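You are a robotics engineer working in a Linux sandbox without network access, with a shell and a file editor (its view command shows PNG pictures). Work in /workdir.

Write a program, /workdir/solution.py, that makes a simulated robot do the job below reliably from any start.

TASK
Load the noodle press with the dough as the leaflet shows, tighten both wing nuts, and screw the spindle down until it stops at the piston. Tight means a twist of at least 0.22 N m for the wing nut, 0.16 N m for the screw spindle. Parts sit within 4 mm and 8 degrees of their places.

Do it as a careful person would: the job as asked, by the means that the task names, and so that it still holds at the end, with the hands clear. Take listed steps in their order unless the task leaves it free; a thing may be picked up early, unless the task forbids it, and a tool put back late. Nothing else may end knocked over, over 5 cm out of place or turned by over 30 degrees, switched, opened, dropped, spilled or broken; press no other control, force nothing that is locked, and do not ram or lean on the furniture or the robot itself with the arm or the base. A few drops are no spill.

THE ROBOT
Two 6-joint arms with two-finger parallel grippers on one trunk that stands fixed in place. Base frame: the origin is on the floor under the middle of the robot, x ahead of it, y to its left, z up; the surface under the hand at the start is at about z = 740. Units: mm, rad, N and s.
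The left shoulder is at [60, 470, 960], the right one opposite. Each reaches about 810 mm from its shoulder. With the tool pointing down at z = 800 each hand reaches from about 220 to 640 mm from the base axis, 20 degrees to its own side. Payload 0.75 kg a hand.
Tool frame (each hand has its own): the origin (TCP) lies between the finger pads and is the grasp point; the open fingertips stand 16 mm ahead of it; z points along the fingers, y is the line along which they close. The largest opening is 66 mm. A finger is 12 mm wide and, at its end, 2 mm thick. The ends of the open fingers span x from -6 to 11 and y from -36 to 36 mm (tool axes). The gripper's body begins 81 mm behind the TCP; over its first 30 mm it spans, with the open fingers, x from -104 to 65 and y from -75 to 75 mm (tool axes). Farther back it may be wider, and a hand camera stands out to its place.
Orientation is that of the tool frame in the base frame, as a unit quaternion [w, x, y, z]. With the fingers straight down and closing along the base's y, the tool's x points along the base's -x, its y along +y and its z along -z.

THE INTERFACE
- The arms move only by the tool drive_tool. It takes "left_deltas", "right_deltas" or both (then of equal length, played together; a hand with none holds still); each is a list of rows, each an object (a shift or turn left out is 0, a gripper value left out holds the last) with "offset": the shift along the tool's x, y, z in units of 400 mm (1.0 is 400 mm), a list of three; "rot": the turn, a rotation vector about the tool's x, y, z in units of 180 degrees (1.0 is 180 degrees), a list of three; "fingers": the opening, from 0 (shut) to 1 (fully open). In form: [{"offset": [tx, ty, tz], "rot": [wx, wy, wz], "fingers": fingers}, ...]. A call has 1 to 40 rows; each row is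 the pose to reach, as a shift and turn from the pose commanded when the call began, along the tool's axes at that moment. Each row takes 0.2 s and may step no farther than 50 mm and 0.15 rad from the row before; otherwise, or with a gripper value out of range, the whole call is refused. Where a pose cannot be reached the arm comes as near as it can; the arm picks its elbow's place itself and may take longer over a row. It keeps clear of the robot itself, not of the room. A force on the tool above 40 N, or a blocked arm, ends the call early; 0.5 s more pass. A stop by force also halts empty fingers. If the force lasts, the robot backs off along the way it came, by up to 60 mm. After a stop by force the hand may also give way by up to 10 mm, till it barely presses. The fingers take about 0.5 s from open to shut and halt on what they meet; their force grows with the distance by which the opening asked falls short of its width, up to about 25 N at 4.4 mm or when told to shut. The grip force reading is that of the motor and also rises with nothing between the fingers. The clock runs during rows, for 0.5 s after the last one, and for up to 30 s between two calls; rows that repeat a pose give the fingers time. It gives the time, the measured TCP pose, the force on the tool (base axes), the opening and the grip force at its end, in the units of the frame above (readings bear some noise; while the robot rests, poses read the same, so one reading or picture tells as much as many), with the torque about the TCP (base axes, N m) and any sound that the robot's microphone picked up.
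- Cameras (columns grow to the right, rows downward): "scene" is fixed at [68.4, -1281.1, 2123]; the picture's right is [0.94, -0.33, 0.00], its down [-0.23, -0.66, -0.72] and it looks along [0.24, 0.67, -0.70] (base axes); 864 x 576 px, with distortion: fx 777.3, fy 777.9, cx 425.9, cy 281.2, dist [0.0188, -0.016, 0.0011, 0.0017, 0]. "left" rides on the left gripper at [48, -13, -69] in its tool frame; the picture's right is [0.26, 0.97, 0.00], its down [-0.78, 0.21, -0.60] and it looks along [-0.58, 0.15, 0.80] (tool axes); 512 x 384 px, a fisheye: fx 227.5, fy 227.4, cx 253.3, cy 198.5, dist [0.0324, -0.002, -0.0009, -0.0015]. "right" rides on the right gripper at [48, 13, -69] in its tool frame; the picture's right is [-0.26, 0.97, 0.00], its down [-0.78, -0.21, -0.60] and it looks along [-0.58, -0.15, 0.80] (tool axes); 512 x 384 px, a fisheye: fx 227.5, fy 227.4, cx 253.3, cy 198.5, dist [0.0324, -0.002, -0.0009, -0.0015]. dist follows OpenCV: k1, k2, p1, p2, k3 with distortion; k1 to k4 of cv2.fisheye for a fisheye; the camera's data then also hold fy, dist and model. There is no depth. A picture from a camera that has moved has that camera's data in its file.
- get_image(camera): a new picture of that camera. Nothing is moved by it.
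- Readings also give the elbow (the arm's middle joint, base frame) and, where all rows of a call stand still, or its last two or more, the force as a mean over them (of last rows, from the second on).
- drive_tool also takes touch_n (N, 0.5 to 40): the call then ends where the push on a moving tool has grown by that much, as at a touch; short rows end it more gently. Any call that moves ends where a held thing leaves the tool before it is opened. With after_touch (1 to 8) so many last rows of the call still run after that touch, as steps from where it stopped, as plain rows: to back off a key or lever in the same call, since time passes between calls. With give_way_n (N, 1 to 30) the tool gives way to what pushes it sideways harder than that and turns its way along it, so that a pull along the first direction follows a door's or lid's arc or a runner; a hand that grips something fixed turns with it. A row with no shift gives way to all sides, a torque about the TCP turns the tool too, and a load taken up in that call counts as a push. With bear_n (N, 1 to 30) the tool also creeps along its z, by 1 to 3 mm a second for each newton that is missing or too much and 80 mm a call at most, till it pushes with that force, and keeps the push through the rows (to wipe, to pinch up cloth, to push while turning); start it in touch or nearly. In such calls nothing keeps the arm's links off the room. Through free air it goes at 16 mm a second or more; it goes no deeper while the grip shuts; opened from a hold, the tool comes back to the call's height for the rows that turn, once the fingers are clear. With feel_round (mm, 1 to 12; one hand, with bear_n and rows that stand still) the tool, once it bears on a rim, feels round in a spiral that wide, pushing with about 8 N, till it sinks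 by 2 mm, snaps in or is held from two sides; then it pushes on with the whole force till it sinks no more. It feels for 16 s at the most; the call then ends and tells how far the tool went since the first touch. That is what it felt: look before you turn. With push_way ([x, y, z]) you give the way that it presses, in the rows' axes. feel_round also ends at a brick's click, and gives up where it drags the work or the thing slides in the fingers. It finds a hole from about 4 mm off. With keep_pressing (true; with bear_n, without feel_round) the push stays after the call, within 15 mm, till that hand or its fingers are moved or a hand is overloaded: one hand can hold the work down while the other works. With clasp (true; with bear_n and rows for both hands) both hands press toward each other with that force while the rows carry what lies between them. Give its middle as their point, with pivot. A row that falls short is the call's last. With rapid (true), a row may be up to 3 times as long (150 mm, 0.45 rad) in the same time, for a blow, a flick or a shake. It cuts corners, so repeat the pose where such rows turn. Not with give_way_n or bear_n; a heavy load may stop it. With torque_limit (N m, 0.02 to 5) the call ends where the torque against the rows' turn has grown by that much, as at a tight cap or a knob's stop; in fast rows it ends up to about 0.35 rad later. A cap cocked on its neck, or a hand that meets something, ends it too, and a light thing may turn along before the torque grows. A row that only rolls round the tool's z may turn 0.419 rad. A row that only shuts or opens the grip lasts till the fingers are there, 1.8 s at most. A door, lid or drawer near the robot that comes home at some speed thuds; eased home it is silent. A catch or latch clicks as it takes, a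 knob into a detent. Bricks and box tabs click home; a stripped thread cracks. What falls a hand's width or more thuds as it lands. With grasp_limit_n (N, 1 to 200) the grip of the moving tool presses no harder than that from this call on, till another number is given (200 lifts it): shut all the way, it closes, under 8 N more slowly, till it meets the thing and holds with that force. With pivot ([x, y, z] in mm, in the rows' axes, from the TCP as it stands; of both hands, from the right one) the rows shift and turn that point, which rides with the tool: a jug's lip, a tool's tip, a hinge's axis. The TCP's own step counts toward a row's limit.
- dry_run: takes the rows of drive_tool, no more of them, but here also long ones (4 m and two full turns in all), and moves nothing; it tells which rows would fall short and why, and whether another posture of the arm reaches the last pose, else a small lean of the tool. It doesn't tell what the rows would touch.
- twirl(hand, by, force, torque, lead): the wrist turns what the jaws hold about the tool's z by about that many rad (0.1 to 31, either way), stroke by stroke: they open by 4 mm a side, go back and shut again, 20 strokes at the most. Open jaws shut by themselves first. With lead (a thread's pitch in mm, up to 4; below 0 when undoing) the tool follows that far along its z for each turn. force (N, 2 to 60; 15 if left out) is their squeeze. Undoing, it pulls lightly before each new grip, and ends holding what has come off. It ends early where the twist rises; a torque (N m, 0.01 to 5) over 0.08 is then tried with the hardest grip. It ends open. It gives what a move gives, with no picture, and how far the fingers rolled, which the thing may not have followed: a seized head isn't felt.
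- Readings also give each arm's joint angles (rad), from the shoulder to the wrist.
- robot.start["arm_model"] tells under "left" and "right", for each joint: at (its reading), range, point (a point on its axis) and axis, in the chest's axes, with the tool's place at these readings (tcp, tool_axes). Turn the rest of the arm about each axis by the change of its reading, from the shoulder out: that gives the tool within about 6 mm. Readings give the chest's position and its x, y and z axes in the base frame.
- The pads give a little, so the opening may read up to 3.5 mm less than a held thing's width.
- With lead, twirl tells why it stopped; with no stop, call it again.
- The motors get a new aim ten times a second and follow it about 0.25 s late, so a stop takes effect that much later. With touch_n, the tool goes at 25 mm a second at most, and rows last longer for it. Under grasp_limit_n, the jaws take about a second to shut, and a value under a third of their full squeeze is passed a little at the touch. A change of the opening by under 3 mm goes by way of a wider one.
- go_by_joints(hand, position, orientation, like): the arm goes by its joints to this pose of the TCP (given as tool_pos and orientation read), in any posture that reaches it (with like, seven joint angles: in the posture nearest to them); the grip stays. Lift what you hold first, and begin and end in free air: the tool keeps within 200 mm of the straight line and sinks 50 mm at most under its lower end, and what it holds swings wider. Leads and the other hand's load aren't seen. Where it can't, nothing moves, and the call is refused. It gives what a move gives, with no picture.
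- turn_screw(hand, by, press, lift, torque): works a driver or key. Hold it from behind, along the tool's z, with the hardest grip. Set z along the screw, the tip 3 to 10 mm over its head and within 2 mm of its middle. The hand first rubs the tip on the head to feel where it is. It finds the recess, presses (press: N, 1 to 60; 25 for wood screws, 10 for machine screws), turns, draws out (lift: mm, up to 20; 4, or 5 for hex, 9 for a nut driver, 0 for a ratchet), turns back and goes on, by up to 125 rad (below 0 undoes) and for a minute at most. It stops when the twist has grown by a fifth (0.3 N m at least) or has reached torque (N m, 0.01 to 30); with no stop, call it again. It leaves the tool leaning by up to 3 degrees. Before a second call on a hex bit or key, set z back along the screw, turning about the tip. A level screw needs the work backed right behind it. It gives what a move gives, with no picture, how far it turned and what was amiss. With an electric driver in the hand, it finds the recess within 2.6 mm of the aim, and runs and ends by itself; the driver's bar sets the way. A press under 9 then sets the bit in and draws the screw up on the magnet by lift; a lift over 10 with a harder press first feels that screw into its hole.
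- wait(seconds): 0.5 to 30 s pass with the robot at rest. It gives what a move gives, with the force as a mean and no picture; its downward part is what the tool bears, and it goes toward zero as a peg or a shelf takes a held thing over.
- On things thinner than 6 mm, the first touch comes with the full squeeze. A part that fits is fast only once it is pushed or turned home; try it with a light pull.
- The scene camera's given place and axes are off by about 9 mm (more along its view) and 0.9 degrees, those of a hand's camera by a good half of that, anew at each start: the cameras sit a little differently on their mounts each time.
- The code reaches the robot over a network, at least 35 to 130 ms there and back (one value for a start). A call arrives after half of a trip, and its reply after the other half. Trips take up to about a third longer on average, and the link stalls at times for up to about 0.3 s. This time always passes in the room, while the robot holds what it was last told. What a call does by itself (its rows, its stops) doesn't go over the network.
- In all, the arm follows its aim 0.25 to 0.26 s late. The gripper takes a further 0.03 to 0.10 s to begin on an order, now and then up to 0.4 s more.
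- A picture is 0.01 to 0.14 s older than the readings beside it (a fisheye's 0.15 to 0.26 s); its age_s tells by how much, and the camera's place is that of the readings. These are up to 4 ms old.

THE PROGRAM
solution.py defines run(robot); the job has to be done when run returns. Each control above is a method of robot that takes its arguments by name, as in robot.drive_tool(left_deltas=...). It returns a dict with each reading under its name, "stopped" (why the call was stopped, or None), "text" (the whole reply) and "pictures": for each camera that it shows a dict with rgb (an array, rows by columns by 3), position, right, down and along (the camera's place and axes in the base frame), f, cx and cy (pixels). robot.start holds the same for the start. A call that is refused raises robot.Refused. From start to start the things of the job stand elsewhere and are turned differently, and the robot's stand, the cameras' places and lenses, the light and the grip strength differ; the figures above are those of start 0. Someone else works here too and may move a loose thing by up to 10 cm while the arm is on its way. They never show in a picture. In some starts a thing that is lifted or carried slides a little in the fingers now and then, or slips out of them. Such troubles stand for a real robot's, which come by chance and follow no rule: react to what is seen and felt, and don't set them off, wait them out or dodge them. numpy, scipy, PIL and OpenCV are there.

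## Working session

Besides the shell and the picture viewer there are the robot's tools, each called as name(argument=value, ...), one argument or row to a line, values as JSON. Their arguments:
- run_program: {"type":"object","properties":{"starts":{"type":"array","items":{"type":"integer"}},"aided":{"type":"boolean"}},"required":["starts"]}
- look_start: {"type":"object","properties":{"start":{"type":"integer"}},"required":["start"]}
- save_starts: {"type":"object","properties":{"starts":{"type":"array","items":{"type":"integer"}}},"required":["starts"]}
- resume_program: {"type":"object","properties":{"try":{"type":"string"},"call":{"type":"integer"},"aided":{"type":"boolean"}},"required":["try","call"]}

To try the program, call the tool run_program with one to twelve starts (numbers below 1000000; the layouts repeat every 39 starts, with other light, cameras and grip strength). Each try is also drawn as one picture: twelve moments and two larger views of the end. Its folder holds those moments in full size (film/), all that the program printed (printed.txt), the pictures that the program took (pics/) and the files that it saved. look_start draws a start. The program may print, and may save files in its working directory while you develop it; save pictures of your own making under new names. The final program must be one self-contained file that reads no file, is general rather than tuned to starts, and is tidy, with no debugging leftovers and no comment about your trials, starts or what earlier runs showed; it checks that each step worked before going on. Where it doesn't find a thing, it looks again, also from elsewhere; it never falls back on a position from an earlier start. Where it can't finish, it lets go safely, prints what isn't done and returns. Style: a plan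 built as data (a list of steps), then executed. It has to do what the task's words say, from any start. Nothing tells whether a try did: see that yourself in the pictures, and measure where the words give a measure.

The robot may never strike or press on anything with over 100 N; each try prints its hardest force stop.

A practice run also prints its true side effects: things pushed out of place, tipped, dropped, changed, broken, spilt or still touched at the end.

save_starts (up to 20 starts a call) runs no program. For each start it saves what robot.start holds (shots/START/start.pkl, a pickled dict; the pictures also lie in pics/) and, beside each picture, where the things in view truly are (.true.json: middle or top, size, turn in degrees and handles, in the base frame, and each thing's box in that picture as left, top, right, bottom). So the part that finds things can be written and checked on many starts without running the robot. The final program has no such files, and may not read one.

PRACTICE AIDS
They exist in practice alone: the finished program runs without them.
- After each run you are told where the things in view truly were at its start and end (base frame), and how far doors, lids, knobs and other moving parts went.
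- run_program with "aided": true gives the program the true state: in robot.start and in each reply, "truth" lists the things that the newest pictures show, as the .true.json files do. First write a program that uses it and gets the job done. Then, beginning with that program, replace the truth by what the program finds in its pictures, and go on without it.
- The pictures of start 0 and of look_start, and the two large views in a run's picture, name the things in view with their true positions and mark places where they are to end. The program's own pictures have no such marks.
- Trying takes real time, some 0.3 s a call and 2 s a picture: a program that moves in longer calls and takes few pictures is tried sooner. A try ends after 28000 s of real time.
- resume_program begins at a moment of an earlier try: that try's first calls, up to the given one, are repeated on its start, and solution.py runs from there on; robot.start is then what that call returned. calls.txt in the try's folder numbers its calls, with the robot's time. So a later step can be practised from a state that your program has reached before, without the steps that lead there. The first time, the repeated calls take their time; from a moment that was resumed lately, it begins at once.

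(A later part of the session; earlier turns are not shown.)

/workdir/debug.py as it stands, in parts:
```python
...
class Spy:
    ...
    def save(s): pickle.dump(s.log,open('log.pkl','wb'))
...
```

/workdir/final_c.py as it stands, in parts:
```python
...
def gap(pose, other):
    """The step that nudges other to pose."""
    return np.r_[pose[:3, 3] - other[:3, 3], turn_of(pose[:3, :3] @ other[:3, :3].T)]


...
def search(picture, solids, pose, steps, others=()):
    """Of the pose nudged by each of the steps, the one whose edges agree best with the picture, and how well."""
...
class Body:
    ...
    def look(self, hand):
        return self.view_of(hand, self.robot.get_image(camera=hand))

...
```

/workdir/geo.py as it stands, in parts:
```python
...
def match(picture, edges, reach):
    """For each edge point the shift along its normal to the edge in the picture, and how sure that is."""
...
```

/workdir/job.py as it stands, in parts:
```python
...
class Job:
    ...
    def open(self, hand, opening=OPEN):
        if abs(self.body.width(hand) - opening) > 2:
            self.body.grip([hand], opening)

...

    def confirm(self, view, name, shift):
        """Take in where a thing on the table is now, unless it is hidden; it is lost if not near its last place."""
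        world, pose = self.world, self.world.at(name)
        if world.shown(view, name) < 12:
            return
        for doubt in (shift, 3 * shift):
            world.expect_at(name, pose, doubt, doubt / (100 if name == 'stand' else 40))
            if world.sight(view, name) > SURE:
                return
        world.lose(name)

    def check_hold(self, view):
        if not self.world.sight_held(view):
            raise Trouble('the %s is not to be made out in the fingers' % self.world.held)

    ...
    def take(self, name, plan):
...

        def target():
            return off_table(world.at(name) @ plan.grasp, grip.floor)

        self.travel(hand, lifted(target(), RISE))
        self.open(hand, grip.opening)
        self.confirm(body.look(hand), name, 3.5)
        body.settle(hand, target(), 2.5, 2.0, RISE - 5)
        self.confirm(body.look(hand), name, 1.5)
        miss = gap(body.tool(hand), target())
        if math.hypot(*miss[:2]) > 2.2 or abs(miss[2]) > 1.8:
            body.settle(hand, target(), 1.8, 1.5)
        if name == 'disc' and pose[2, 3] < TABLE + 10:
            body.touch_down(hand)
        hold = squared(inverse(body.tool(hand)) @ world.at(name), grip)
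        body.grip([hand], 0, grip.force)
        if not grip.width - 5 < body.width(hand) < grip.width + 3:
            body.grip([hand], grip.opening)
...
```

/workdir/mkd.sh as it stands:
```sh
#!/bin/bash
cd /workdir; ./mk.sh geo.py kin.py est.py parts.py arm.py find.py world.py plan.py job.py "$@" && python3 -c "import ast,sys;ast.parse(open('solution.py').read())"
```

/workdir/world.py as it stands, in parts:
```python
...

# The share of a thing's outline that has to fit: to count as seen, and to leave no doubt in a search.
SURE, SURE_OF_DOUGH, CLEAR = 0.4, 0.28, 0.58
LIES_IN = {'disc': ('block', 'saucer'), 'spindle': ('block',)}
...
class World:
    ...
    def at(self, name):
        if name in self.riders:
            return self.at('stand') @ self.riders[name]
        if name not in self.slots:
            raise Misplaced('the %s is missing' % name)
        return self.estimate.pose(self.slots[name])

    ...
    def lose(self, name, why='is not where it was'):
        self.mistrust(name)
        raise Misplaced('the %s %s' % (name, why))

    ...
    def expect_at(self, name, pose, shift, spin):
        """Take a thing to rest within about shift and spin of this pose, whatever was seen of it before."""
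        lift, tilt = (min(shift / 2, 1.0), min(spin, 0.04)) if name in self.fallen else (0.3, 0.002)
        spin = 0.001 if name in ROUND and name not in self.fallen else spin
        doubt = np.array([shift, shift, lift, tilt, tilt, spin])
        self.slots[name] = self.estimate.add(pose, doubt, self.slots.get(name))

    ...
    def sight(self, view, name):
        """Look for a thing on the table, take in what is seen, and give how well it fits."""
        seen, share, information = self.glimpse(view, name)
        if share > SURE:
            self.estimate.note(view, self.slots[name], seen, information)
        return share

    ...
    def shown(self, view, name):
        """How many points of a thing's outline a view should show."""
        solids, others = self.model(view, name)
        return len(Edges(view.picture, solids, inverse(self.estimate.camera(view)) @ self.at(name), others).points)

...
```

```bash
cd /workdir; cat runs/072_start457/printed.txt | cut -c1-200 | head -40; echo ----; grep -n -i "disc" runs/072_start457/trace.txt | cut -c1-220 | head -90
```

```text
While trying to lay the disc in the ring: the disc is not where it was.
  #38
While trying to lay the disc in the ring: the disc is not where it was.
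  #49
While trying to lay the disc in the ring: the disc is not where it was.
  #60
While trying to lay the disc in the ring: the disc is not where it was.
  #71
While trying to lay the disc in the ring: the disc is not where it was.
  #80
While trying to lay the disc in the ring: the disc is not where it was.
  #91
While trying to lay the disc in the ring: the disc is not where it was.
  #100
While trying to set the piston on the dough: the piston is held so that it cannot be fitted.
  #171
While trying to set the piston on the dough: the piston is held so that it cannot be fitted.
  #172
drop bar 7 18 [ 513.9 -159.2  869.7]
While trying to lay the bridge bar on the posts: dropped on purpose.
  #228
drop nut 1 10 16 [ 428.7 -108.7  952.6]
While trying to set the first wing nut on its stud: dropped on purpose.
  #266
drop spindle 3 16 [527.4 148.6 838.9]
While trying to set the spindle into the bar: dropped on purpose.
  #499
While trying to set the spindle into the bar: the spindle does not go in.
  #567
While trying to set the spindle into the bar: the spindle is not where it was.
  #574
0@0 1@4 2@33 3@125 4@144 5@163 6@197 7@216 8@255 9@297 10@375 11@394 12@486 end@600 t1319 cpu326 pics158
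----
26:#33 t53   sight disc p14 0.95 [502.7 331.2] -0.0 d [-1.3 -0.8] TRUE [498.0, 335.0] z40.0 yaw96.0 tilt0
27:#33 t53   sight disc p14 0.96 [502.8 331.6] -0.0 d [0.  0.4] TRUE [498.0, 335.0] z40.0 yaw96.0 tilt0
28:#33 t53   sight disc p14 0.95 [502.7 331.4] -0.0 d [-0.1 -0.2] TRUE [498.0, 335.0] z40.0 yaw96.0 tilt0
29:#33 t53  find disc 0.9543241769686381
62:#33 t53 STEP 2 lay the disc in the ring
63:#33 t53  plan disc left merit 3.5 lean -49 side 0 yaw -180
64:#36 t91   sight disc p15 0.43 [504.  331.3] 45.0 d [1.2 0.6] TRUE [498.0, 335.0] z40.0 yaw96.0 tilt0
66:#38 t94   sight disc p16 0.33 [504.  331.3] 45.0 d [0. 0.] TRUE [498.0, 335.0] z40.0 yaw96.0 tilt0
67:#38 t94   sight disc p16 0.33 [504.  331.3] 45.0 d [0. 0.] TRUE [498.0, 335.0] z40.0 yaw96.0 tilt0
68:#38 t94 RECOVER the disc is not where it was
69:#45 t109   sight disc p19 0.96 [503.9 332.6] -0.0 d [-4.1  0.6] TRUE [498.0, 335.0] z40.0 yaw96.0 tilt0
70:#45 t109   sight disc p19 0.81 [503.9 332.1] 0.0 d [ 0.  -0.5] TRUE [498.0, 335.0] z40.0 yaw96.0 tilt0
71:#45 t109   sight disc p19 0.95 [504.2 331.4] 0.0 d [ 0.3 -0.7] TRUE [498.0, 335.0] z40.0 yaw96.0 tilt0
72:#45 t109  find disc 0.9285979352317137
73:#45 t109  plan disc left merit 3.5 lean -49 side 0 yaw -180
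74:#47 t117   sight disc p20 0.42 [504.1 332. ] 45.0 d [-0.2  0.5] TRUE [498.0, 335.0] z40.0 yaw96.0 tilt0
76:#49 t120   sight disc p21 0.36 [504.1 332. ] 45.0 d [0. 0.] TRUE [498.0, 335.0] z40.0 yaw96.0 tilt0
77:#49 t120   sight disc p21 0.36 [504.1 332. ] 45.0 d [0. 0.] TRUE [498.0, 335.0] z40.0 yaw96.0 tilt0
78:#49 t120 RECOVER the disc is not where it was
79:#56 t135   sight disc p24 0.96 [504.2 331.8] 0.0 d [-3.8 -0.2] TRUE [498.0, 335.0] z40.0 yaw96.0 tilt0
80:#56 t135   sight disc p24 0.87 [504.3 331.7] 0.0 d [ 0.1 -0.1] TRUE [498.0, 335.0] z40.0 yaw96.0 tilt0
81:#56 t135   sight disc p24 0.95 [504.4 331.5] 0.0 d [ 0.1 -0.3] TRUE [498.0, 335.0] z40.0 yaw96.0 tilt0
82:#56 t135  find disc 0.9279471650992231
83:#56 t135  plan disc left merit 3.5 lean -49 side 0 yaw -180
84:#58 t143   sight disc p25 0.46 [504.2 331.7] 45.0 d [-0.3  0.2] TRUE [498.0, 335.0] z40.0 yaw96.0 tilt0
86:#60 t146   sight disc p26 0.34 [504.2 331.7] 45.0 d [0. 0.] TRUE [498.0, 335.0] z40.0 yaw96.0 tilt0
87:#60 t146   sight disc p26 0.34 [504.2 331.7] 45.0 d [0. 0.] TRUE [498.0, 335.0] z40.0 yaw96.0 tilt0
88:#60 t146 RECOVER the disc is not where it was
89:#67 t162   sight disc p29 0.96 [504.9 331.3] -0.0 d [-3.1 -0.7] TRUE [498.0, 335.0] z40.0 yaw96.0 tilt0
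90:#67 t162   sight disc p29 0.95 [505.  331.2] 0.0 d [ 0.1 -0.1] TRUE [498.0, 335.0] z40.0 yaw96.0 tilt0
91:#67 t162   sight disc p29 0.86 [505.  331.2] 0.0 d [-0.  0.] TRUE [498.0, 335.0] z40.0 yaw96.0 tilt0
92:#67 t162  find disc 0.9244438776428258
93:#67 t162  plan disc left merit 3.5 lean -49 side 0 yaw -180
94:#69 t169   sight disc p30 0.42 [504.3 331.9] 45.0 d [-0.7  0.7] TRUE [498.0, 335.0] z40.0 yaw96.0 tilt0
96:#71 t172   sight disc p31 0.33 [504.3 331.9] 45.0 d [0. 0.] TRUE [498.0, 335.0] z40.0 yaw96.0 tilt0
97:#71 t172   sight disc p31 0.33 [504.3 331.9] 45.0 d [0. 0.] TRUE [498.0, 335.0] z40.0 yaw96.0 tilt0
98:#71 t172 RECOVER the disc is not where it was
99:#78 t188   sight disc p34 0.96 [504.5 331.5] 0.0 d [-3.5 -0.5] TRUE [498.0, 335.0] z40.0 yaw96.0 tilt0
100:#78 t188   sight disc p34 0.95 [504.5 331.1] 0.0 d [ 0.  -0.3] TRUE [498.0, 335.0] z40.0 yaw96.0 tilt0
101:#78 t188   sight disc p34 0.88 [504.6 331.3] 0.0 d [0.1 0.1] TRUE [498.0, 335.0] z40.0 yaw96.0 tilt0
102:#78 t188  find disc 0.9419685825984409
103:#78 t188  plan disc left merit 3.5 lean -49 side 0 yaw -180
104:#80 t195   sight disc p35 0.14 [504.6 331.3] 45.0 d [0. 0.] TRUE [498.0, 335.0] z40.0 yaw96.0 tilt0
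105:#80 t195   sight disc p35 0.18 [504.6 331.3] 45.0 d [0. 0.] TRUE [498.0, 335.0] z40.0 yaw96.0 tilt0
106:#80 t195 RECOVER the disc is not where it was
107:#87 t211   sight disc p38 0.96 [504.4 331.7] 0.0 d [-3.6 -0.3] TRUE [498.0, 335.0] z40.0 yaw96.0 tilt0
108:#87 t211   sight disc p38 0.95 [504.6 331.4] 0.0 d [ 0.2 -0.3] TRUE [498.0, 335.0] z40.0 yaw96.0 tilt0
109:#87 t211   sight disc p38 0.89 [504.6 331.4] 0.0 d [ 0. -0.] TRUE [498.0, 335.0] z40.0 yaw96.0 tilt0
110:#87 t211  find disc 0.9459993942688515
111:#87 t211  plan disc left merit 3.5 lean -49 side 0 yaw -180
112:#89 t218   sight disc p39 0.67 [504.3 331.5] 45.0 d [-0.4  0.1] TRUE [498.0, 335.0] z40.0 yaw96.0 tilt0
114:#91 t221   sight disc p40 0.38 [504.3 331.5] 45.0 d [0. 0.] TRUE [498.0, 335.0] z40.0 yaw96.0 tilt0
115:#91 t221   sight disc p40 0.38 [504.3 331.5] 45.0 d [0. 0.] TRUE [498.0, 335.0] z40.0 yaw96.0 tilt0
116:#91 t221 RECOVER the disc is not where it was
117:#98 t237   sight disc p43 0.96 [505.4 331.2] 0.0 d [-2.6 -0.8] TRUE [498.0, 335.0] z40.0 yaw96.0 tilt0
118:#98 t237   sight disc p43 0.95 [505.3 331. ] 0.0 d [-0.  -0.2] TRUE [498.0, 335.0] z40.0 yaw96.0 tilt0
119:#98 t237   sight disc p43 0.88 [505.3 331.1] 0.0 d [-0.   0.1] TRUE [498.0, 335.0] z40.0 yaw96.0 tilt0
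120:#98 t237  find disc 0.9306764632805574
121:#98 t237  plan disc left merit 3.5 lean -49 side 0 yaw -180
122:#100 t244   sight disc p44 0.13 [505.3 331.1] 45.0 d [0. 0.] TRUE [498.0, 335.0] z40.0 yaw96.0 tilt0
123:#100 t244   sight disc p44 0.20 [505.3 331.1] 45.0 d [0. 0.] TRUE [498.0, 335.0] z40.0 yaw96.0 tilt0
124:#100 t244 RECOVER the disc is not where it was
125:#107 t260   sight disc p47 0.96 [505.6 331. ] 0.0 d [-2.4 -1. ] TRUE [498.0, 335.0] z40.0 yaw96.0 tilt0
126:#107 t260   sight disc p47 0.95 [505.4 330.9] 0.0 d [-0.1 -0. ] TRUE [498.0, 335.0] z40.0 yaw96.0 tilt0
127:#107 t260   sight disc p47 0.88 [505.5 331.2] -0.0 d [0.1 0.2] TRUE [498.0, 335.0] z40.0 yaw96.0 tilt0
128:#107 t260  find disc 0.9349538234039262
129:#107 t260  plan disc left merit 3.5 lean -49 side 0 yaw -180
130:#109 t268   sight disc p48 0.89 [504.7 331.6] 45.0 d [-0.8  0.4] TRUE [498.0, 335.0] z40.0 yaw96.0 tilt0
132:#111 t271   sight disc p49 0.72 [504.5 331.9] 45.0 d [-0.2  0.3] TRUE [498.0, 335.0] z40.0 yaw96.0 tilt0
134:#114 t274   held disc p50 0.43 0.39 0.39  d [ 0.1  0.6 -0.1 -0.  -0.  -0. ]  tilt 0.2 TRUE [498.0, 335.0] z74.0 yaw96.0 tilt0
135:#116 t284   held disc p51 0.97  d [0.2 0.7 0.3 0.  0.1 0. ]  tilt 0.3 TRUE [471.0, 21.0] z122.0 yaw-129.0 tilt1
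138:#118 t286   held disc p52 0.96  d [0.3 0.6 0.5 0.  0.1 0.1]  tilt 0.3 TRUE [472.0, 20.0] z111.0 yaw-129.0 tilt0
145:#125 t298   rider disc p53 0.98  d [ 1.   0.3  0.3  0.  -0.  -0. ] [ 1.   0.3 83.3] tilt 0.3 TRUE [471.0, 21.0] z83.0 yaw-128.0 tilt0
146:#125 t298 STEP 3 stand the barrel on the disc
```

```bash
cd /workdir; sed -n '1,75p' plan.py; cat runs/072_start456/printed.txt | cut -c1-200 | head -30; grep -n -i "nut" runs/072_start456/trace.txt | cut -c1-220 | tail -70; cat mk.sh; nproc
```

```text
from geo import *
from kin import *
from parts import *
from arm import *


# ---------------------------------------------------------------- room to move

PLATE = box(IRON, (-500, -640, 0), (197, 640, 862))
TENT = Hull(DOUGH, [(x, y, z) for y in (-212, 212) for x, z in ((-98, 0), (75, 268), (100, 0))])
AMPLE, LAST_RESORT, RISE = 12.0, -32.0, 35.0


@functools.lru_cache(None)
def hand_shape(hand, width):
    """The gripper with its camera and wrist: the faces of each convex piece, and points on their edges."""
    y = -13 * SIDE[hand]
    solids = [solid for solid in fingers_shape(width) if isinstance(solid, Hull)][::2]
    solids += [box(FINGER, (-27, k * (width / 2 + 7), -80), (28, k * (width / 2 + 27), -41)) for k in (-1, 1)]
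    solids += [box(FINGER, low, high) for low, high in (
        ((-25, -75, -105), (25, 75, -76)), ((25, y - 15, -98), (66, y + 15, -72)),
        ((-38, -38, -235), (38, 38, -85)), ((-113, -25, -145), (-35, 25, -97)))]
    firsts = np.cumsum([0] + [len(solid.faces) for solid in solids[:-1]])
    return np.vstack([solid.faces for solid in solids]), firsts, skin(solids, 40.0)


def over_table(hand, pose, width):
    """How near the gripper comes to the table, its fingertips counting as 10 mm shorter."""
    edges = hand_shape(hand, round(width))[2]
    return (carry(pose, edges)[:, 2] - TABLE + 10 * (edges[:, 2] > 0)).min()


def comfort(hand, pose, far=597.0):
    """How easily an arm holds a pose: zero at best, and very low where it can't."""
    q, span = np.abs(joints_for(hand, pose)), stretch(hand, pose)
    if not (215 < span < far and q[1] < 1.185 and q[3] < 2.72 and 0.25 < q[4] < 2.1 and q[5] < 2.72):
        return -999.0
    return -0.7 * q[3] - 0.2 * q[5] - max(0.0, span - 560) / 15 - 40 * max(0.0, q[1] - 1.1)


class Room:
    """All that a hand has to keep clear of."""

    def __init__(self, things, *skip):
        self.points = np.vstack([-1e3 * Z] + [carry(pose, SKINS[kind_of(name)]) for name, pose in things.items()
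                                              if name not in skip + ('leaflet',)])
        self.tree = cKDTree(self.points)
        self.walls = [PLATE.faces] + ([TENT.faces @ inverse(things['leaflet'])] if 'leaflet' in things else [])

    def off_walls(self, points):
        return min((points @ faces[:, :3].T + faces[:, 3]).max(axis=1).min() for faces in self.walls)

    def round(self, points, far=30.0):
        """How near some points come to anything but the table."""
        return min(self.tree.query(points, distance_upper_bound=far)[0].min(), self.off_walls(points), far)

    def round_hand(self, hand, pose, width):
        """How near the gripper and the forearm come to anything; the fingertips may come close to the table."""
        faces, firsts, edges = hand_shape(hand, round(width))
        points = carry(inverse(pose), self.points)
        points = points[(points[:, 2] < 40) & (np.abs(points[:, 1]) < 100) & (np.abs(points[:, 0] + 25) < 115)]
        depths = np.maximum.reduceat(points @ faces[:, :3].T + faces[:, 3], firsts, axis=1)
        elbow, wrist = chain(hand, joints_for(hand, pose))[1][2:4]
        return min(depths.min(initial=25.0), self.off_walls(carry(pose, edges)), over_table(hand, pose, width),
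                   self.round(np.linspace(wrist, elbow, 8), 70.0) - 42)

    def merit(self, hand, poses, width):
        """How good some poses are to pass through, by the least room and the least comfort among them."""
        ease = min(comfort(hand, pose, 601) for pose in poses)
        return ease if ease < -99 else ease / 2 + min([AMPLE] + [self.round_hand(hand, pose, width) for pose in poses])


def eased(poses, shift=38.0, spin=0.125):
    """Where along a list of poses, from 0 to 1, the rows lie that start and end gently."""
    steps = np.array([gap(b, a) for a, b in zip(poses, poses[1:])])
drop bar 12 18 [ 456.9 -174.3  956.7]
While trying to lay the bridge bar on the posts: dropped on purpose.
  #170
drop nut 1 16 24 [ 364.6 -164.   984.4]
While trying to set the first wing nut on its stud: dropped on purpose.
  #210
While trying to set the first wing nut on its stud: the nut 1 is not to be made out in the fingers.
  #286
While trying to set the first wing nut on its stud: stopped in row 3 (left hand): the force on the tool passed its limit at 40 N (the readings are from after the stop); the commanded pose is now the m
  #288
While trying to set the first wing nut on its stud: stopped in row 26 (left hand): the arm was blocked; the commanded pose is now the measured one.
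  #291
While trying to set the first wing nut on its stud: stopped in row 7 (left hand): the arm was blocked; the commanded pose is now the measured one.
  #294
While trying to set the first wing nut on its stud: the nut 1 is not to be seen.
  #342
GONE nut 1

0@0 1@4 2@33 3@75 4@94 5@115 6@138 7@157 8@199 end@387 t1098 cpu1068 pics132
54:#33 t52   sight nut 1 p14 0.81 [ 374.3 -289.9] 32.5 d [-0.7 -1. ] TRUE [371.0, -293.0] z0.0 yaw33.0 tilt0
55:#33 t52   sight nut 1 p14 0.82 [ 374.7 -289.5] 32.7 d [0.4 0.4] TRUE [371.0, -293.0] z0.0 yaw33.0 tilt0
56:#33 t52   sight nut 1 p14 0.80 [ 374.7 -289.4] 32.8 d [0.  0.1] TRUE [371.0, -293.0] z0.0 yaw33.0 tilt0
57:#33 t52  find nut 1 0.8072609255830024
58:#33 t52   sight nut 2 p14 0.77 [ 455.9 -318.2] 43.1 d [ 0.1 -0.3] TRUE [452.0, -322.0] z0.0 yaw42.0 tilt0
59:#33 t52   sight nut 2 p14 0.71 [ 455.4 -318.4] 42.8 d [-0.4 -0.3] TRUE [452.0, -322.0] z0.0 yaw42.0 tilt0
60:#33 t52   sight nut 2 p14 0.79 [ 455.6 -318.6] 42.8 d [ 0.1 -0.1] TRUE [452.0, -322.0] z0.0 yaw42.0 tilt0
61:#33 t52  find nut 2 0.7512723985031524
184:#199 t412 STEP 8 set the first wing nut on its stud
185:#199 t412  plan nut 1 right merit 10.9 lean -7 side 0 yaw -90
186:#202 t417   sight nut 1 p64 0.71 [ 375.9 -287.6] 32.7 d [1.5 1.1] TRUE [371.0, -293.0] z0.0 yaw33.0 tilt0
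188:#204 t420   sight nut 1 p65 0.73 [ 375.8 -287.5] 32.8 d [-0.1  0.1] TRUE [371.0, -293.0] z0.0 yaw33.0 tilt0
190:#207 t423   held nut 1 p66 0.64 0.64 0.65  d [-0.3 -0.1 -0.3  0.  -0.1  0. ]  tilt 0.1 TRUE [371.0, -294.0] z35.0 yaw33.0 tilt0
192:#209 t428 DROP nut 1 16 24 [ 364.6 -164.   984.4]
196:#219 t448   sight nut 1 p69 0.39 [383.5 -31.7] 51.7 d [0. 0.] TRUE [452.0, -322.0] z0.0 yaw42.0 tilt0
197:#219 t448   sight nut 1 p69 0.49 [376.8 -28.7] 48.7 d [-6.7  3. ] TRUE [452.0, -322.0] z0.0 yaw42.0 tilt0
198:#219 t448   sight nut 1 p69 0.42 [376.3 -28.3] 48.5 d [-0.5  0.4] TRUE [452.0, -322.0] z0.0 yaw42.0 tilt0
199:#219 t448  find nut 1 0.4385953899266212
200:#221 t484  find nut 1 0.0
201:#248 t558   sight nut 1 p82 0.46 [ 466.6 -131.8] 171.7 d [-0.2  0.1] TRUE [452.0, -322.0] z0.0 yaw42.0 tilt0
202:#248 t558   sight nut 1 p82 0.39 [ 466.6 -131.8] 171.7 d [0. 0.] TRUE [452.0, -322.0] z0.0 yaw42.0 tilt0
203:#248 t558   sight nut 1 p82 0.51 [ 466.8 -131.9] 171.7 d [ 0.2 -0.1] TRUE [452.0, -322.0] z0.0 yaw42.0 tilt0
204:#248 t558  find nut 1 0.4850890724727487
205:#250 t593   sight nut 1 p83 0.18 [398.1 -63.5] 97.1 d [0. 0.] TRUE [452.0, -322.0] z0.0 yaw42.0 tilt0
206:#250 t593   sight nut 1 p83 0.97 [399.2 -64.1] 97.0 d [ 1.1 -0.6] TRUE [452.0, -322.0] z0.0 yaw42.0 tilt0
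207:#250 t593   sight nut 1 p83 0.96 [399.8 -64.3] 96.9 d [ 0.6 -0.3] TRUE [452.0, -322.0] z0.0 yaw42.0 tilt0
208:#250 t593  find nut 1 0.5274601205436209
214:#267 t654  plan nut 1 left merit -9.3 lean -57 side 7 yaw 0
215:#271 t670   sight nut 1 p88 0.27 [399.8 -64.3] 96.9 d [0. 0.] TRUE [452.0, -322.0] z0.0 yaw42.0 tilt0
216:#271 t670   sight nut 1 p88 0.47 [ 434. -105.] 95.6 d [ 34.2 -40.6] TRUE [452.0, -322.0] z0.0 yaw42.0 tilt0
229:#286 t698   held nut 1 p90 0.0 0.0 0.0 NONE tilt 38.4 TRUE [452.0, -322.0] z0.0 yaw42.0 tilt0
230:#286 t698 RECOVER the nut 1 is not to be made out in the fingers
238:#304 t733   sight nut 1 p93 0.52 [379.5 125.5] -59.6 d [-0.1 -0. ] TRUE [452.0, -322.0] z0.0 yaw42.0 tilt0
239:#304 t733   sight nut 1 p93 0.46 [378.6 125.9] -60.0 d [-0.9  0.4] TRUE [452.0, -322.0] z0.0 yaw42.0 tilt0
240:#304 t733   sight nut 1 p93 0.57 [378.8 125.7] -59.9 d [ 0.2 -0.2] TRUE [452.0, -322.0] z0.0 yaw42.0 tilt0
241:#304 t733  find nut 1 0.47576755632186946
242:#310 t776   sight nut 1 p96 0.26 [380.5 124.1] -69.5 d [0. 0.] TRUE [452.0, -322.0] z0.0 yaw42.0 tilt0
243:#310 t776   sight nut 1 p96 0.38 [380.5 124.1] -69.5 d [0. 0.] TRUE [452.0, -322.0] z0.0 yaw42.0 tilt0
244:#310 t776   sight nut 1 p96 0.32 [380.5 124.1] -69.5 d [0. 0.] TRUE [452.0, -322.0] z0.0 yaw42.0 tilt0
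245:#310 t776  find nut 1 0.41866263261898345
246:#336 t848   sight nut 1 p108 0.38 [ 690.6 -366.7] 29.9 d [0. 0.] TRUE [452.0, -322.0] z0.0 yaw42.0 tilt0
247:#336 t848   sight nut 1 p108 0.53 [ 691.6 -367.6] 28.1 d [ 1.  -0.9] TRUE [452.0, -322.0] z0.0 yaw42.0 tilt0
248:#336 t848   sight nut 1 p108 0.39 [ 691.6 -367.6] 28.1 d [0. 0.] TRUE [452.0, -322.0] z0.0 yaw42.0 tilt0
249:#336 t848  find nut 1 0.43736268807556195
250:#342 t892  find nut 1 0.0
251:#342 t892 RECOVER the nut 1 is not to be seen
252:#350 t940   sight nut 1 p114 0.53 [366.8 135.6] 4.7 d [0.2 0.3] TRUE [231.0, -308.0] z-740.0 yaw27.0 tilt90
253:#350 t940   sight nut 1 p114 0.55 [366.8 135.4] 4.7 d [ 0.  -0.2] TRUE [231.0, -308.0] z-740.0 yaw27.0 tilt90
254:#350 t940   sight nut 1 p114 0.47 [366.5 135.4] 4.6 d [-0.3 -0.1] TRUE [231.0, -308.0] z-740.0 yaw27.0 tilt90
255:#350 t940  find nut 1 0.5181528889355375
256:#356 t983  find nut 1 0.0
257:#381 t1054   sight nut 1 p129 0.35 [ 682.3 -428. ] 24.3 d [0. 0.] TRUE [452.0, -322.0] z0.0 yaw42.0 tilt0
258:#381 t1054   sight nut 1 p129 0.52 [ 683.  -429.3] 22.6 d [ 0.6 -1.3] TRUE [452.0, -322.0] z0.0 yaw42.0 tilt0
259:#381 t1054   sight nut 1 p129 0.36 [ 683.  -429.3] 22.6 d [0. 0.] TRUE [452.0, -322.0] z0.0 yaw42.0 tilt0
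260:#381 t1054  find nut 1 0.4172571772189902
261:#387 t1098  find nut 1 0.0
262:#387 t1098 ENOUGH [('noodle disc', [286.0, 28.0, 781.0]), ('press barrel', [965.0, -165.0, 27.0]), ('rice dough roll', [-9.0, 507.0, 22.0]), ('piston', [371.0, 276.0, 16.0]), ('bridge bar', [210.0, 21.0, 872.0]), ('w
#!/bin/bash
cd /workdir; cat "$@" | grep -v -E '^from (geo|kin|models|dv|see|act|est|parts|arm|plan|job|find|world) import' > solution.py
2
```

```bash
cd /workdir; python3 - <<'E'
import glob,re,math
n=0
for f in sorted(glob.glob('runs/0[5-7]*/trace.txt')):
    L=open(f).read().split('\n')
    for i,l in enumerate(L):
        m=re.match(r'#(\d+) t\d+\s+sight (.+?) p\d+ ([\d.]+) .*? d \[\s*(\S+)\s+(\S+)\s*\]',l)
        if not m: continue
        # skip those that belong to a search
        if any((' find ' in k and k.startswith('#'+m[1]+' ')) for k in L[i:i+40]): continue
        n+=1
        d=math.hypot(float(m[4]),float(m[5]))
        if d>6: print(f.split('/')[1], l[:150])
print(n)
E
grep -n "def hunt" -A28 est.py find.py geo.py | head -60; grep -n "sight\b\|confirm" dev.py drop.py | head -20
```

```text
052_start228 #47 t582   sight nut 1 p22 0.40 [ 319.5 -193.5] 25.7 d [4.6 6.4] TRUE [326.0, -202.0] z-8.0 yaw-32.0 tilt58
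054_start405 #284 t619   sight nut 2 p74 0.76 [ 303.7 -474.5] 74.8 d [-3.7 -8.9] TRUE [301.0, -474.0] z0.0 yaw-105.0 tilt0
054_start409 #293 t630   sight nut 2 p74 0.78 [ 388.7 -345.3] 63.0 d [ -1.1 -10.6] TRUE [396.0, -343.0] z0.0 yaw63.0 tilt0
057_start425 #82 t196   sight disc p29 0.97 [538.2   6.1] -143.5 d [ -0.6 -17.5] TRUE [539.0, 5.0] z97.0 yaw119.0 tilt0
060_start430 #106 t265   sight dough p38 0.73 [318.3  36.2] 90.0 d [-23.    8.6] TRUE [319.0, 35.0] z0.0 yaw-72.0 tilt0
060_start430 #178 t439   sight piston p61 0.86 [ 366.8 -208.2] -90.0 d [-3.2 -8.2] TRUE [369.0, -206.0] z0.0 yaw-114.0 tilt0
072_start453 #585 t1662   sight spindle p158 0.66 [566.4 260.3] -156.7 d [ 5.1 -4.1] TRUE [566.0, 265.0] z-2.0 yaw23.0 tilt5
072_start456 #271 t670   sight nut 1 p88 0.47 [ 434. -105.] 95.6 d [ 34.2 -40.6] TRUE [452.0, -322.0] z0.0 yaw42.0 tilt0
2455
geo.py:428:def hunt(picture, solids, pose, spread, others=(), budget=9000):
geo.py-429-    """Search three standard deviations round a pose, along the ways that show most in the picture; then fit."""
geo.py-430-    edges = Edges(picture, solids, pose, others)
geo.py-431-    if len(edges.points) < 12:
geo.py-432-        return pose, 0.0, np.zeros((6, 6))
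geo.py-433-    lever = slopes(picture, edges, pose) @ spread / math.sqrt(len(edges.points))
geo.py-434-    _, sizes, ways = np.linalg.svd(lever, full_matrices=False)
geo.py-435-    halves, best = np.floor(2.0 * sizes + 0.3), pose
geo.py-436-    while halves.any():
geo.py-437-        used = halves.copy()
geo.py-438-        while np.prod(2 * used + 1) > budget:
geo.py-439-            used = np.floor(used * 0.9)
geo.py-440-        steps = lattice(*[(spread @ way, 1.5 * half / size, int(2 * count + 1))
geo.py-441-                          for way, size, half, count in zip(ways, sizes, halves, used) if count])
geo.py-442-        best, _ = search(picture, solids, best, steps, others)
geo.py-443-        halves = np.where(used < halves, np.ceil(halves / (used + 1)), 0) if np.any(used < halves) else 0 * halves
geo.py-444-    return fit(picture, solids, best, 3 * spread, others, (4, 3, 2, 2), pose)
```

```bash
cd /workdir; mkdir -p bak5; cp geo.py kin.py est.py parts.py arm.py find.py world.py plan.py job.py bak5/
python3 - <<'E'
s=open('job.py').read()
old=s[s.index("    def confirm(self, view, name, shift):"):s.index("    def check_hold(self, view):")]
new='''    def confirm(self, view, name, shift, faintest=SURE):
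        """Take in where a thing on the table is now, unless it is hidden; it is lost if not seen, or far and faint."""
        world, pose = self.world, self.world.at(name)
        if world.shown(view, name) < 12:
            return
        for doubt, least in ((shift, SURE), (3 * shift, SURE), (shift, faintest)):
            world.expect_at(name, pose, doubt, doubt / (100 if name == 'stand' else 40))
            share = world.sight(view, name)
            if share > (least if np.linalg.norm(gap(world.at(name), pose)[:2]) < 15 else CLEAR):
                return
        world.lose(name)

'''
s=s.replace(old,new)
a="        self.confirm(body.look(hand), name, 1.5)\n"
assert s.count(a)==1
s=s.replace(a,"        self.confirm(body.look(hand), name, 1.5, FAINT if name == 'disc' else SURE)\n")
open('job.py','w').write(s)
s=open('world.py').read()
s=s.replace("""# The share of a thing's outline that has to fit: to count as seen, and to leave no doubt in a search.
SURE, SURE_OF_DOUGH, CLEAR = 0.4, 0.28, 0.58""","""# The share of a thing's outline that has to fit: if it is soft or glares, to count as seen, and to leave no doubt.
FAINT, SURE, CLEAR = 0.28, 0.4, 0.58""").replace("SURE_OF_DOUGH","FAINT")
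open('world.py','w').write(s)
E
grep -n "SURE_OF_DOUGH" geo.py kin.py est.py parts.py arm.py find.py world.py plan.py job.py; ./mkd.sh && cp solution.py final_d.py; python3 -m pyflakes solution.py 2>&1 | head; awk 'length>120' solution.py | head; python3 -c "
import solution; print(len(solution.PLAN))"; diff final_c.py final_d.py | grep -c '^[<>]'; grep -n "FAINT" solution.py; grep -n "open(\|pickle\|truth" solution.py | grep -v "self.open\|def open"
```

```text
python3.13: No module named pyflakes
14
90
1087:FAINT, SURE, CLEAR = 0.28, 0.4, 0.58
1172:        best, least, moved = None, FAINT if name == 'dough' else SURE, False
1910:        self.confirm(body.look(hand), name, 1.5, FAINT if name == 'disc' else SURE)
```

run_program(
  starts=[248,249,250,251],
)

```text
start 248: the program ran to its end; ended at 1125 s after 563 calls; force stops 0; side effects: none; picture: runs/073_start248/film.png
truly, at the start (base frame, mm): noodle disc middle [542.0, 307.0, 782.0], turned 65.0 degrees; press barrel middle [631.0, 148.0, 775.0], turned -167.0 degrees; rice dough roll middle [298.0, 231.0, 762.0], turned -134.0 degrees; piston middle [349.0, -181.0, 762.0], turned 144.0 degrees; bridge bar middle [296.0, -57.0, 750.0], turned -78.0 degrees; wing nut middle [350.0, -288.0, 752.0], turned 157.0 degrees; wing nut middle [402.0, -384.0, 752.0], turned 160.0 degrees; screw spindle middle [517.0, 253.0, 786.0], turned -25.0 degrees; press stand middle [494.0, 20.0, 844.0], turned -90.0 degrees; steel saucer middle [370.0, 340.0, 745.0], turned 90.0 degrees; parts block middle [530.0, 280.0, 760.0], turned -115.0 degrees
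truly, at the end (base frame, mm): press barrel middle [471.0, 18.0, 862.0], turned -175.0 degrees; piston middle [471.0, 17.0, 894.0], turned -157.0 degrees; bridge bar middle [470.0, 18.0, 931.0], turned -88.0 degrees; wing nut middle [472.0, -39.0, 947.0], turned -137.0 degrees; wing nut middle [468.0, 77.0, 947.0], turned 14.0 degrees; screw spindle middle [470.0, 18.0, 963.0], turned -67.0 degrees; steel saucer middle [370.0, 340.0, 745.0], turned 90.0 degrees; parts block middle [529.0, 280.0, 760.0], turned -115.0 degrees; leaflet middle [698.0, -376.0, 873.0], turned -105.0 degrees
While trying to lay the bridge bar on the posts: the bar is not to be made out in the fingers.
While trying to lay the bridge bar on the posts: stopped in row 9 (right hand): the held thing left the tool; the commanded pose is now the measured one.
The press is loaded, and the wing nuts and the spindle are tight.

start 249: the program ran to its end; ended at 1828 s after 762 calls; force stops 0; side effects: none; picture: runs/073_start249/film.png
truly, at the start (base frame, mm): noodle disc middle [651.0, 116.0, 782.0], turned 99.0 degrees; press barrel middle [313.0, 89.0, 775.0], turned -159.0 degrees; rice dough roll middle [454.0, 427.0, 762.0], turned -39.0 degrees; piston middle [316.0, -275.0, 762.0], turned 4.0 degrees; bridge bar middle [531.0, -308.0, 750.0], turned -3.0 degrees; wing nut middle [443.0, -357.0, 752.0], turned 12.0 degrees; wing nut middle [301.0, -474.0, 752.0], turned -105.0 degrees; screw spindle middle [660.0, 56.0, 786.0], turned 9.0 degrees; press stand middle [494.0, -30.0, 844.0], turned -90.0 degrees; steel saucer middle [370.0, 290.0, 745.0], turned 90.0 degrees; parts block middle [655.0, 86.0, 760.0], turned -81.0 degrees
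truly, at the end (base frame, mm): press barrel middle [467.0, -32.0, 862.0], turned 123.0 degrees; piston middle [468.0, -32.0, 894.0], turned 78.0 degrees; bridge bar middle [468.0, -33.0, 931.0], turned 94.0 degrees; wing nut middle [464.0, 26.0, 947.0], turned -143.0 degrees; wing nut middle [472.0, -90.0, 947.0], turned -149.0 degrees; screw spindle middle [468.0, -33.0, 963.0], turned -140.0 degrees; steel saucer middle [370.0, 290.0, 745.0], turned 90.0 degrees; press stand middle [493.0, -31.0, 844.0], turned -86.0 degrees
While trying to stand the barrel on the disc: the barrel does not go in.
While trying to put the dough into the barrel: the dough is not to be made out in the fingers.
While trying to put the dough into the barrel: stopped in row 2 (left hand): the held thing left the tool; the commanded pose is now the measured one.
While trying to set the first wing nut on its stud: stopped in row 1 (right hand): the held thing left the tool; the commanded pose is now the measured one.
While trying to tighten the second wing nut: the fingers have missed the nut 2.
While trying to set the spindle into the bar: the spindle does not go in.
While trying to set the spindle into the bar: the spindle is not where it was.
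The press is loaded, and the wing nuts and the spindle are tight.

start 250: the program ran to its end; ended at 1128 s after 541 calls; force stops 0; side effects: none; picture: runs/073_start250/film.png
truly, at the start (base frame, mm): noodle disc middle [550.0, 204.0, 782.0], turned 117.0 degrees; press barrel middle [343.0, -52.0, 775.0], turned 82.0 degrees; rice dough roll middle [333.0, 103.0, 762.0], turned 120.0 degrees; piston middle [327.0, -211.0, 762.0], turned 66.0 degrees; bridge bar middle [522.0, -355.0, 750.0], turned 117.0 degrees; wing nut middle [298.0, -321.0, 752.0], turned -8.0 degrees; wing nut middle [430.0, -317.0, 752.0], turned 55.0 degrees; screw spindle middle [576.0, 150.0, 786.0], turned 27.0 degrees; press stand middle [494.0, -80.0, 844.0], turned -90.0 degrees; steel saucer middle [370.0, 240.0, 745.0], turned 90.0 degrees; parts block middle [563.0, 177.0, 760.0], turned -63.0 degrees
truly, at the end (base frame, mm): press barrel middle [471.0, -83.0, 862.0], turned -70.0 degrees; piston middle [472.0, -83.0, 894.0], turned -159.0 degrees; bridge bar middle [470.0, -83.0, 931.0], turned 91.0 degrees; wing nut middle [472.0, -141.0, 947.0], turned 43.0 degrees; wing nut middle [469.0, -25.0, 947.0], turned 70.0 degrees; screw spindle middle [470.0, -83.0, 963.0], turned -28.0 degrees; steel saucer middle [370.0, 240.0, 745.0], turned 90.0 degrees; press stand middle [495.0, -82.0, 844.0], turned -89.0 degrees; parts block middle [561.0, 179.0, 760.0], turned -64.0 degrees
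While trying to stand the barrel on the disc: the barrel is not where it was.
While trying to lay the bridge bar on the posts: the bar is not to be made out in the fingers.
The press is loaded, and the wing nuts and the spindle are tight.

start 251: the program ran to its end; ended at 1005 s after 520 calls; force stops 0; side effects: none; picture: runs/073_start251/film.png
truly, at the start (base frame, mm): noodle disc middle [450.0, 264.0, 782.0], turned 89.0 degrees; press barrel middle [580.0, 138.0, 775.0], turned 95.0 degrees; rice dough roll middle [378.0, 438.0, 762.0], turned 9.0 degrees; piston middle [283.0, 28.0, 762.0], turned -160.0 degrees; bridge bar middle [523.0, -366.0, 750.0], turned 68.0 degrees; wing nut middle [343.0, -147.0, 752.0], turned -87.0 degrees; wing nut middle [358.0, -208.0, 752.0], turned 18.0 degrees; screw spindle middle [448.0, 204.0, 786.0], turned -1.0 degrees; press stand middle [444.0, 20.0, 844.0], turned -90.0 degrees; parts block middle [449.0, 234.0, 760.0], turned -91.0 degrees; steel saucer middle [320.0, 340.0, 745.0], turned 90.0 degrees
truly, at the end (base frame, mm): press barrel middle [420.0, 21.0, 862.0], turned 76.0 degrees; piston middle [420.0, 21.0, 894.0], turned -164.0 degrees; bridge bar middle [419.0, 20.0, 931.0], turned 91.0 degrees; wing nut middle [421.0, -37.0, 947.0], turned 105.0 degrees; wing nut middle [418.0, 79.0, 947.0], turned -80.0 degrees; screw spindle middle [419.0, 20.0, 963.0], turned 131.0 degrees; steel saucer middle [320.0, 340.0, 745.0], turned 90.0 degrees; parts block middle [448.0, 235.0, 760.0], turned -92.0 degrees; press stand middle [444.0, 21.0, 844.0], turned -89.0 degrees
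The press is loaded, and the wing nuts and the spindle are tight.
```

```bash
cd /workdir; cmp solution.py final_d.py && echo "solution.py = final_d"; ls runs | tail -6; for s in 248 249 250 251; do echo == $s; cat runs/073_start$s/printed.txt | cut -c1-170; stat -c '%y %n' runs/073_start$s/film.png; done; python3 - <<'E'
from PIL import Image
ims=[Image.open(f'/workdir/runs/073_start{s}/film.png') for s in (248,249,250,251)]
print([i.size for i in ims])
E
```

```text
solution.py = final_d
072_start456
072_start457
073_start248
073_start249
073_start250
073_start251
== 248
While trying to lay the bridge bar on the posts: the bar is not to be made out in the fingers.
While trying to lay the bridge bar on the posts: stopped in row 9 (right hand): the held thing left the tool; the commanded pose is now the measured one.
The press is loaded, and the wing nuts and the spindle are tight.
1970-01-01 00:00:00.000000000 +0000 runs/073_start248/film.png
== 249
While trying to stand the barrel on the disc: the barrel does not go in.
While trying to put the dough into the barrel: the dough is not to be made out in the fingers.
While trying to put the dough into the barrel: stopped in row 2 (left hand): the held thing left the tool; the commanded pose is now the measured one.
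While trying to set the first wing nut on its stud: stopped in row 1 (right hand): the held thing left the tool; the commanded pose is now the measured one.
While trying to tighten the second wing nut: the fingers have missed the nut 2.
While trying to set the spindle into the bar: the spindle does not go in.
While trying to set the spindle into the bar: the spindle is not where it was.
The press is loaded, and the wing nuts and the spindle are tight.
1970-01-01 00:00:00.000000000 +0000 runs/073_start249/film.png
== 250
While trying to stand the barrel on the disc: the barrel is not where it was.
While trying to lay the bridge bar on the posts: the bar is not to be made out in the fingers.
The press is loaded, and the wing nuts and the spindle are tight.
1970-01-01 00:00:00.000000000 +0000 runs/073_start250/film.png
== 251
The press is loaded, and the wing nuts and the spindle are tight.
1970-01-01 00:00:00.000000000 +0000 runs/073_start251/film.png
[(1280, 1000), (1280, 1000), (1280, 1000), (1280, 1000)]
```

View /workdir/runs/073_start249/film.png

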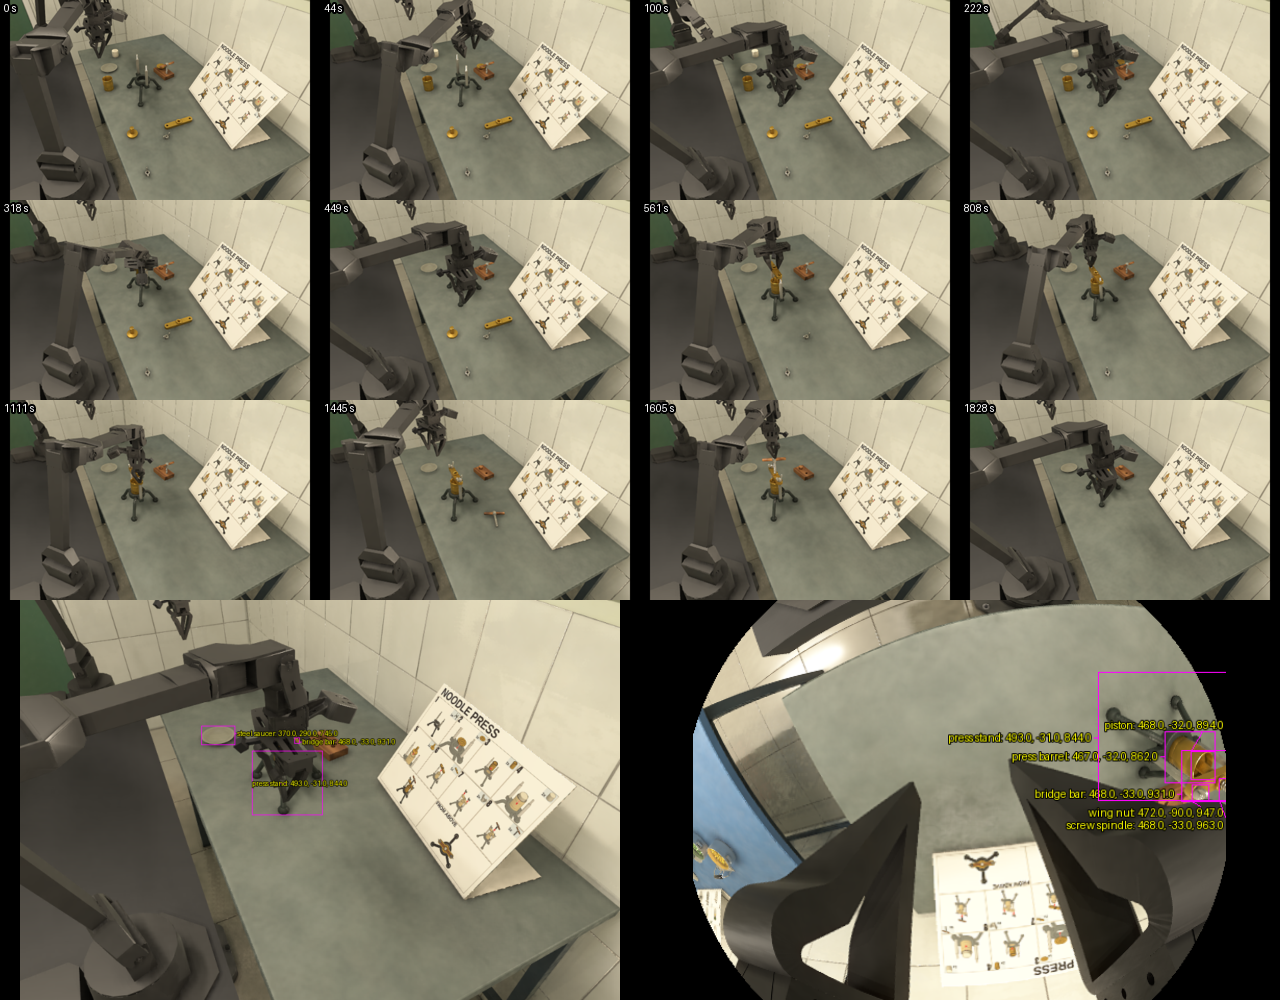

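```bash
cd /workdir; python3 - <<'E'
from PIL import Image
W=Image.new('RGB',(1280,1200))
for k,s in enumerate((248,250,251)):
    W.paste(Image.open(f'runs/073_start{s}/film.png').crop((0,600,1280,1000)),(0,400*k))
W.save('tmp/ends073.png')
E
ls runs/073_start251 | head; sed -n '1,3p;300,306p' runs/073_start251/calls.txt | cut -c1-330; echo
```

```text
calls.txt
film
film.png
pics
printed.txt
solution.py
1 1.2 s drive_tool
2 1.4 s get_image
3 1.5 s get_image
300 564.8 s drive_tool
301 566.0 s drive_tool
302 568.2 s drive_tool
303 570.3 s drive_tool
304 572.3 s drive_tool
305 574.7 s drive_tool
306 578.2 s drive_tool
```

View /workdir/tmp/ends073.png

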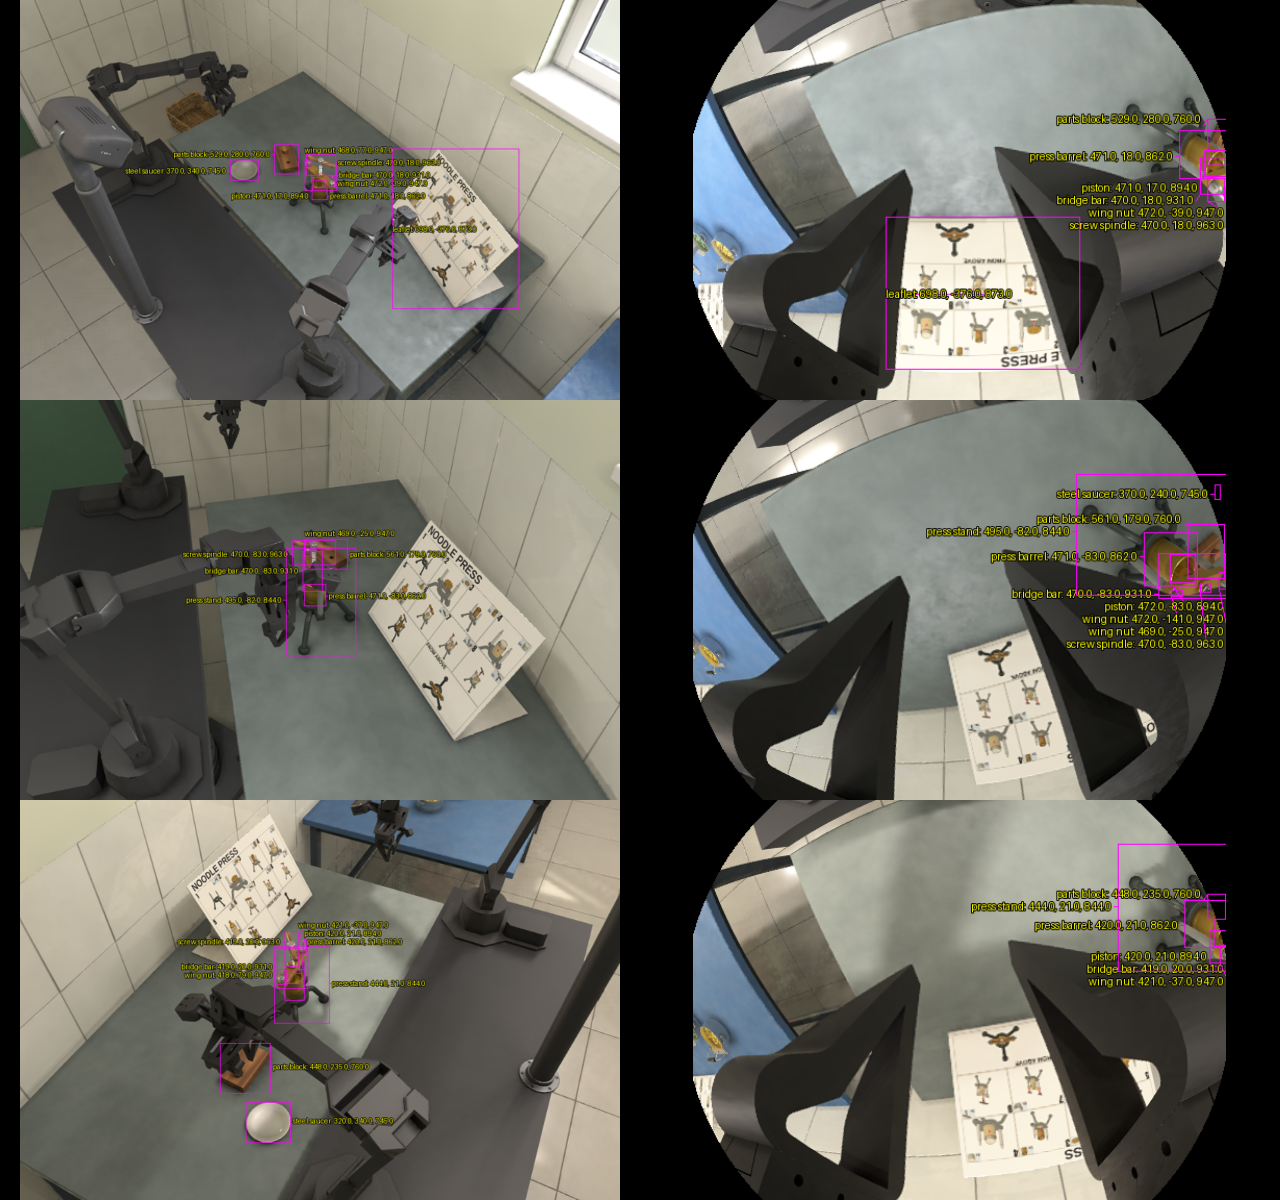

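```bash
cd /workdir; cmp solution.py runs/073_start251/solution.py && echo "identical to the file that ran"; grep -n "^import\|^from" solution.py; grep -n -i "truth\|pickle\|imwrite\|\.save(\|np\.load\|debug\|todo" solution.py; grep -n "print(" solution.py
```

```text
identical to the file that ran
7:import contextlib
8:import functools
9:import itertools
10:import math
11:from collections import namedtuple
13:import cv2
14:import numpy as np
15:from scipy.linalg import block_diag
16:from scipy.ndimage import map_coordinates
17:from scipy.spatial import ConvexHull, cKDTree
18:from scipy.spatial.transform import Rotation
2314:                print('While trying to %s: %s.' % (words, trouble))
2346:        print('Not done: %s.' % '; '.join(words for words, *_ in undone))
2348:        print('The press is loaded, and the wing nuts and the spindle are tight.')
```

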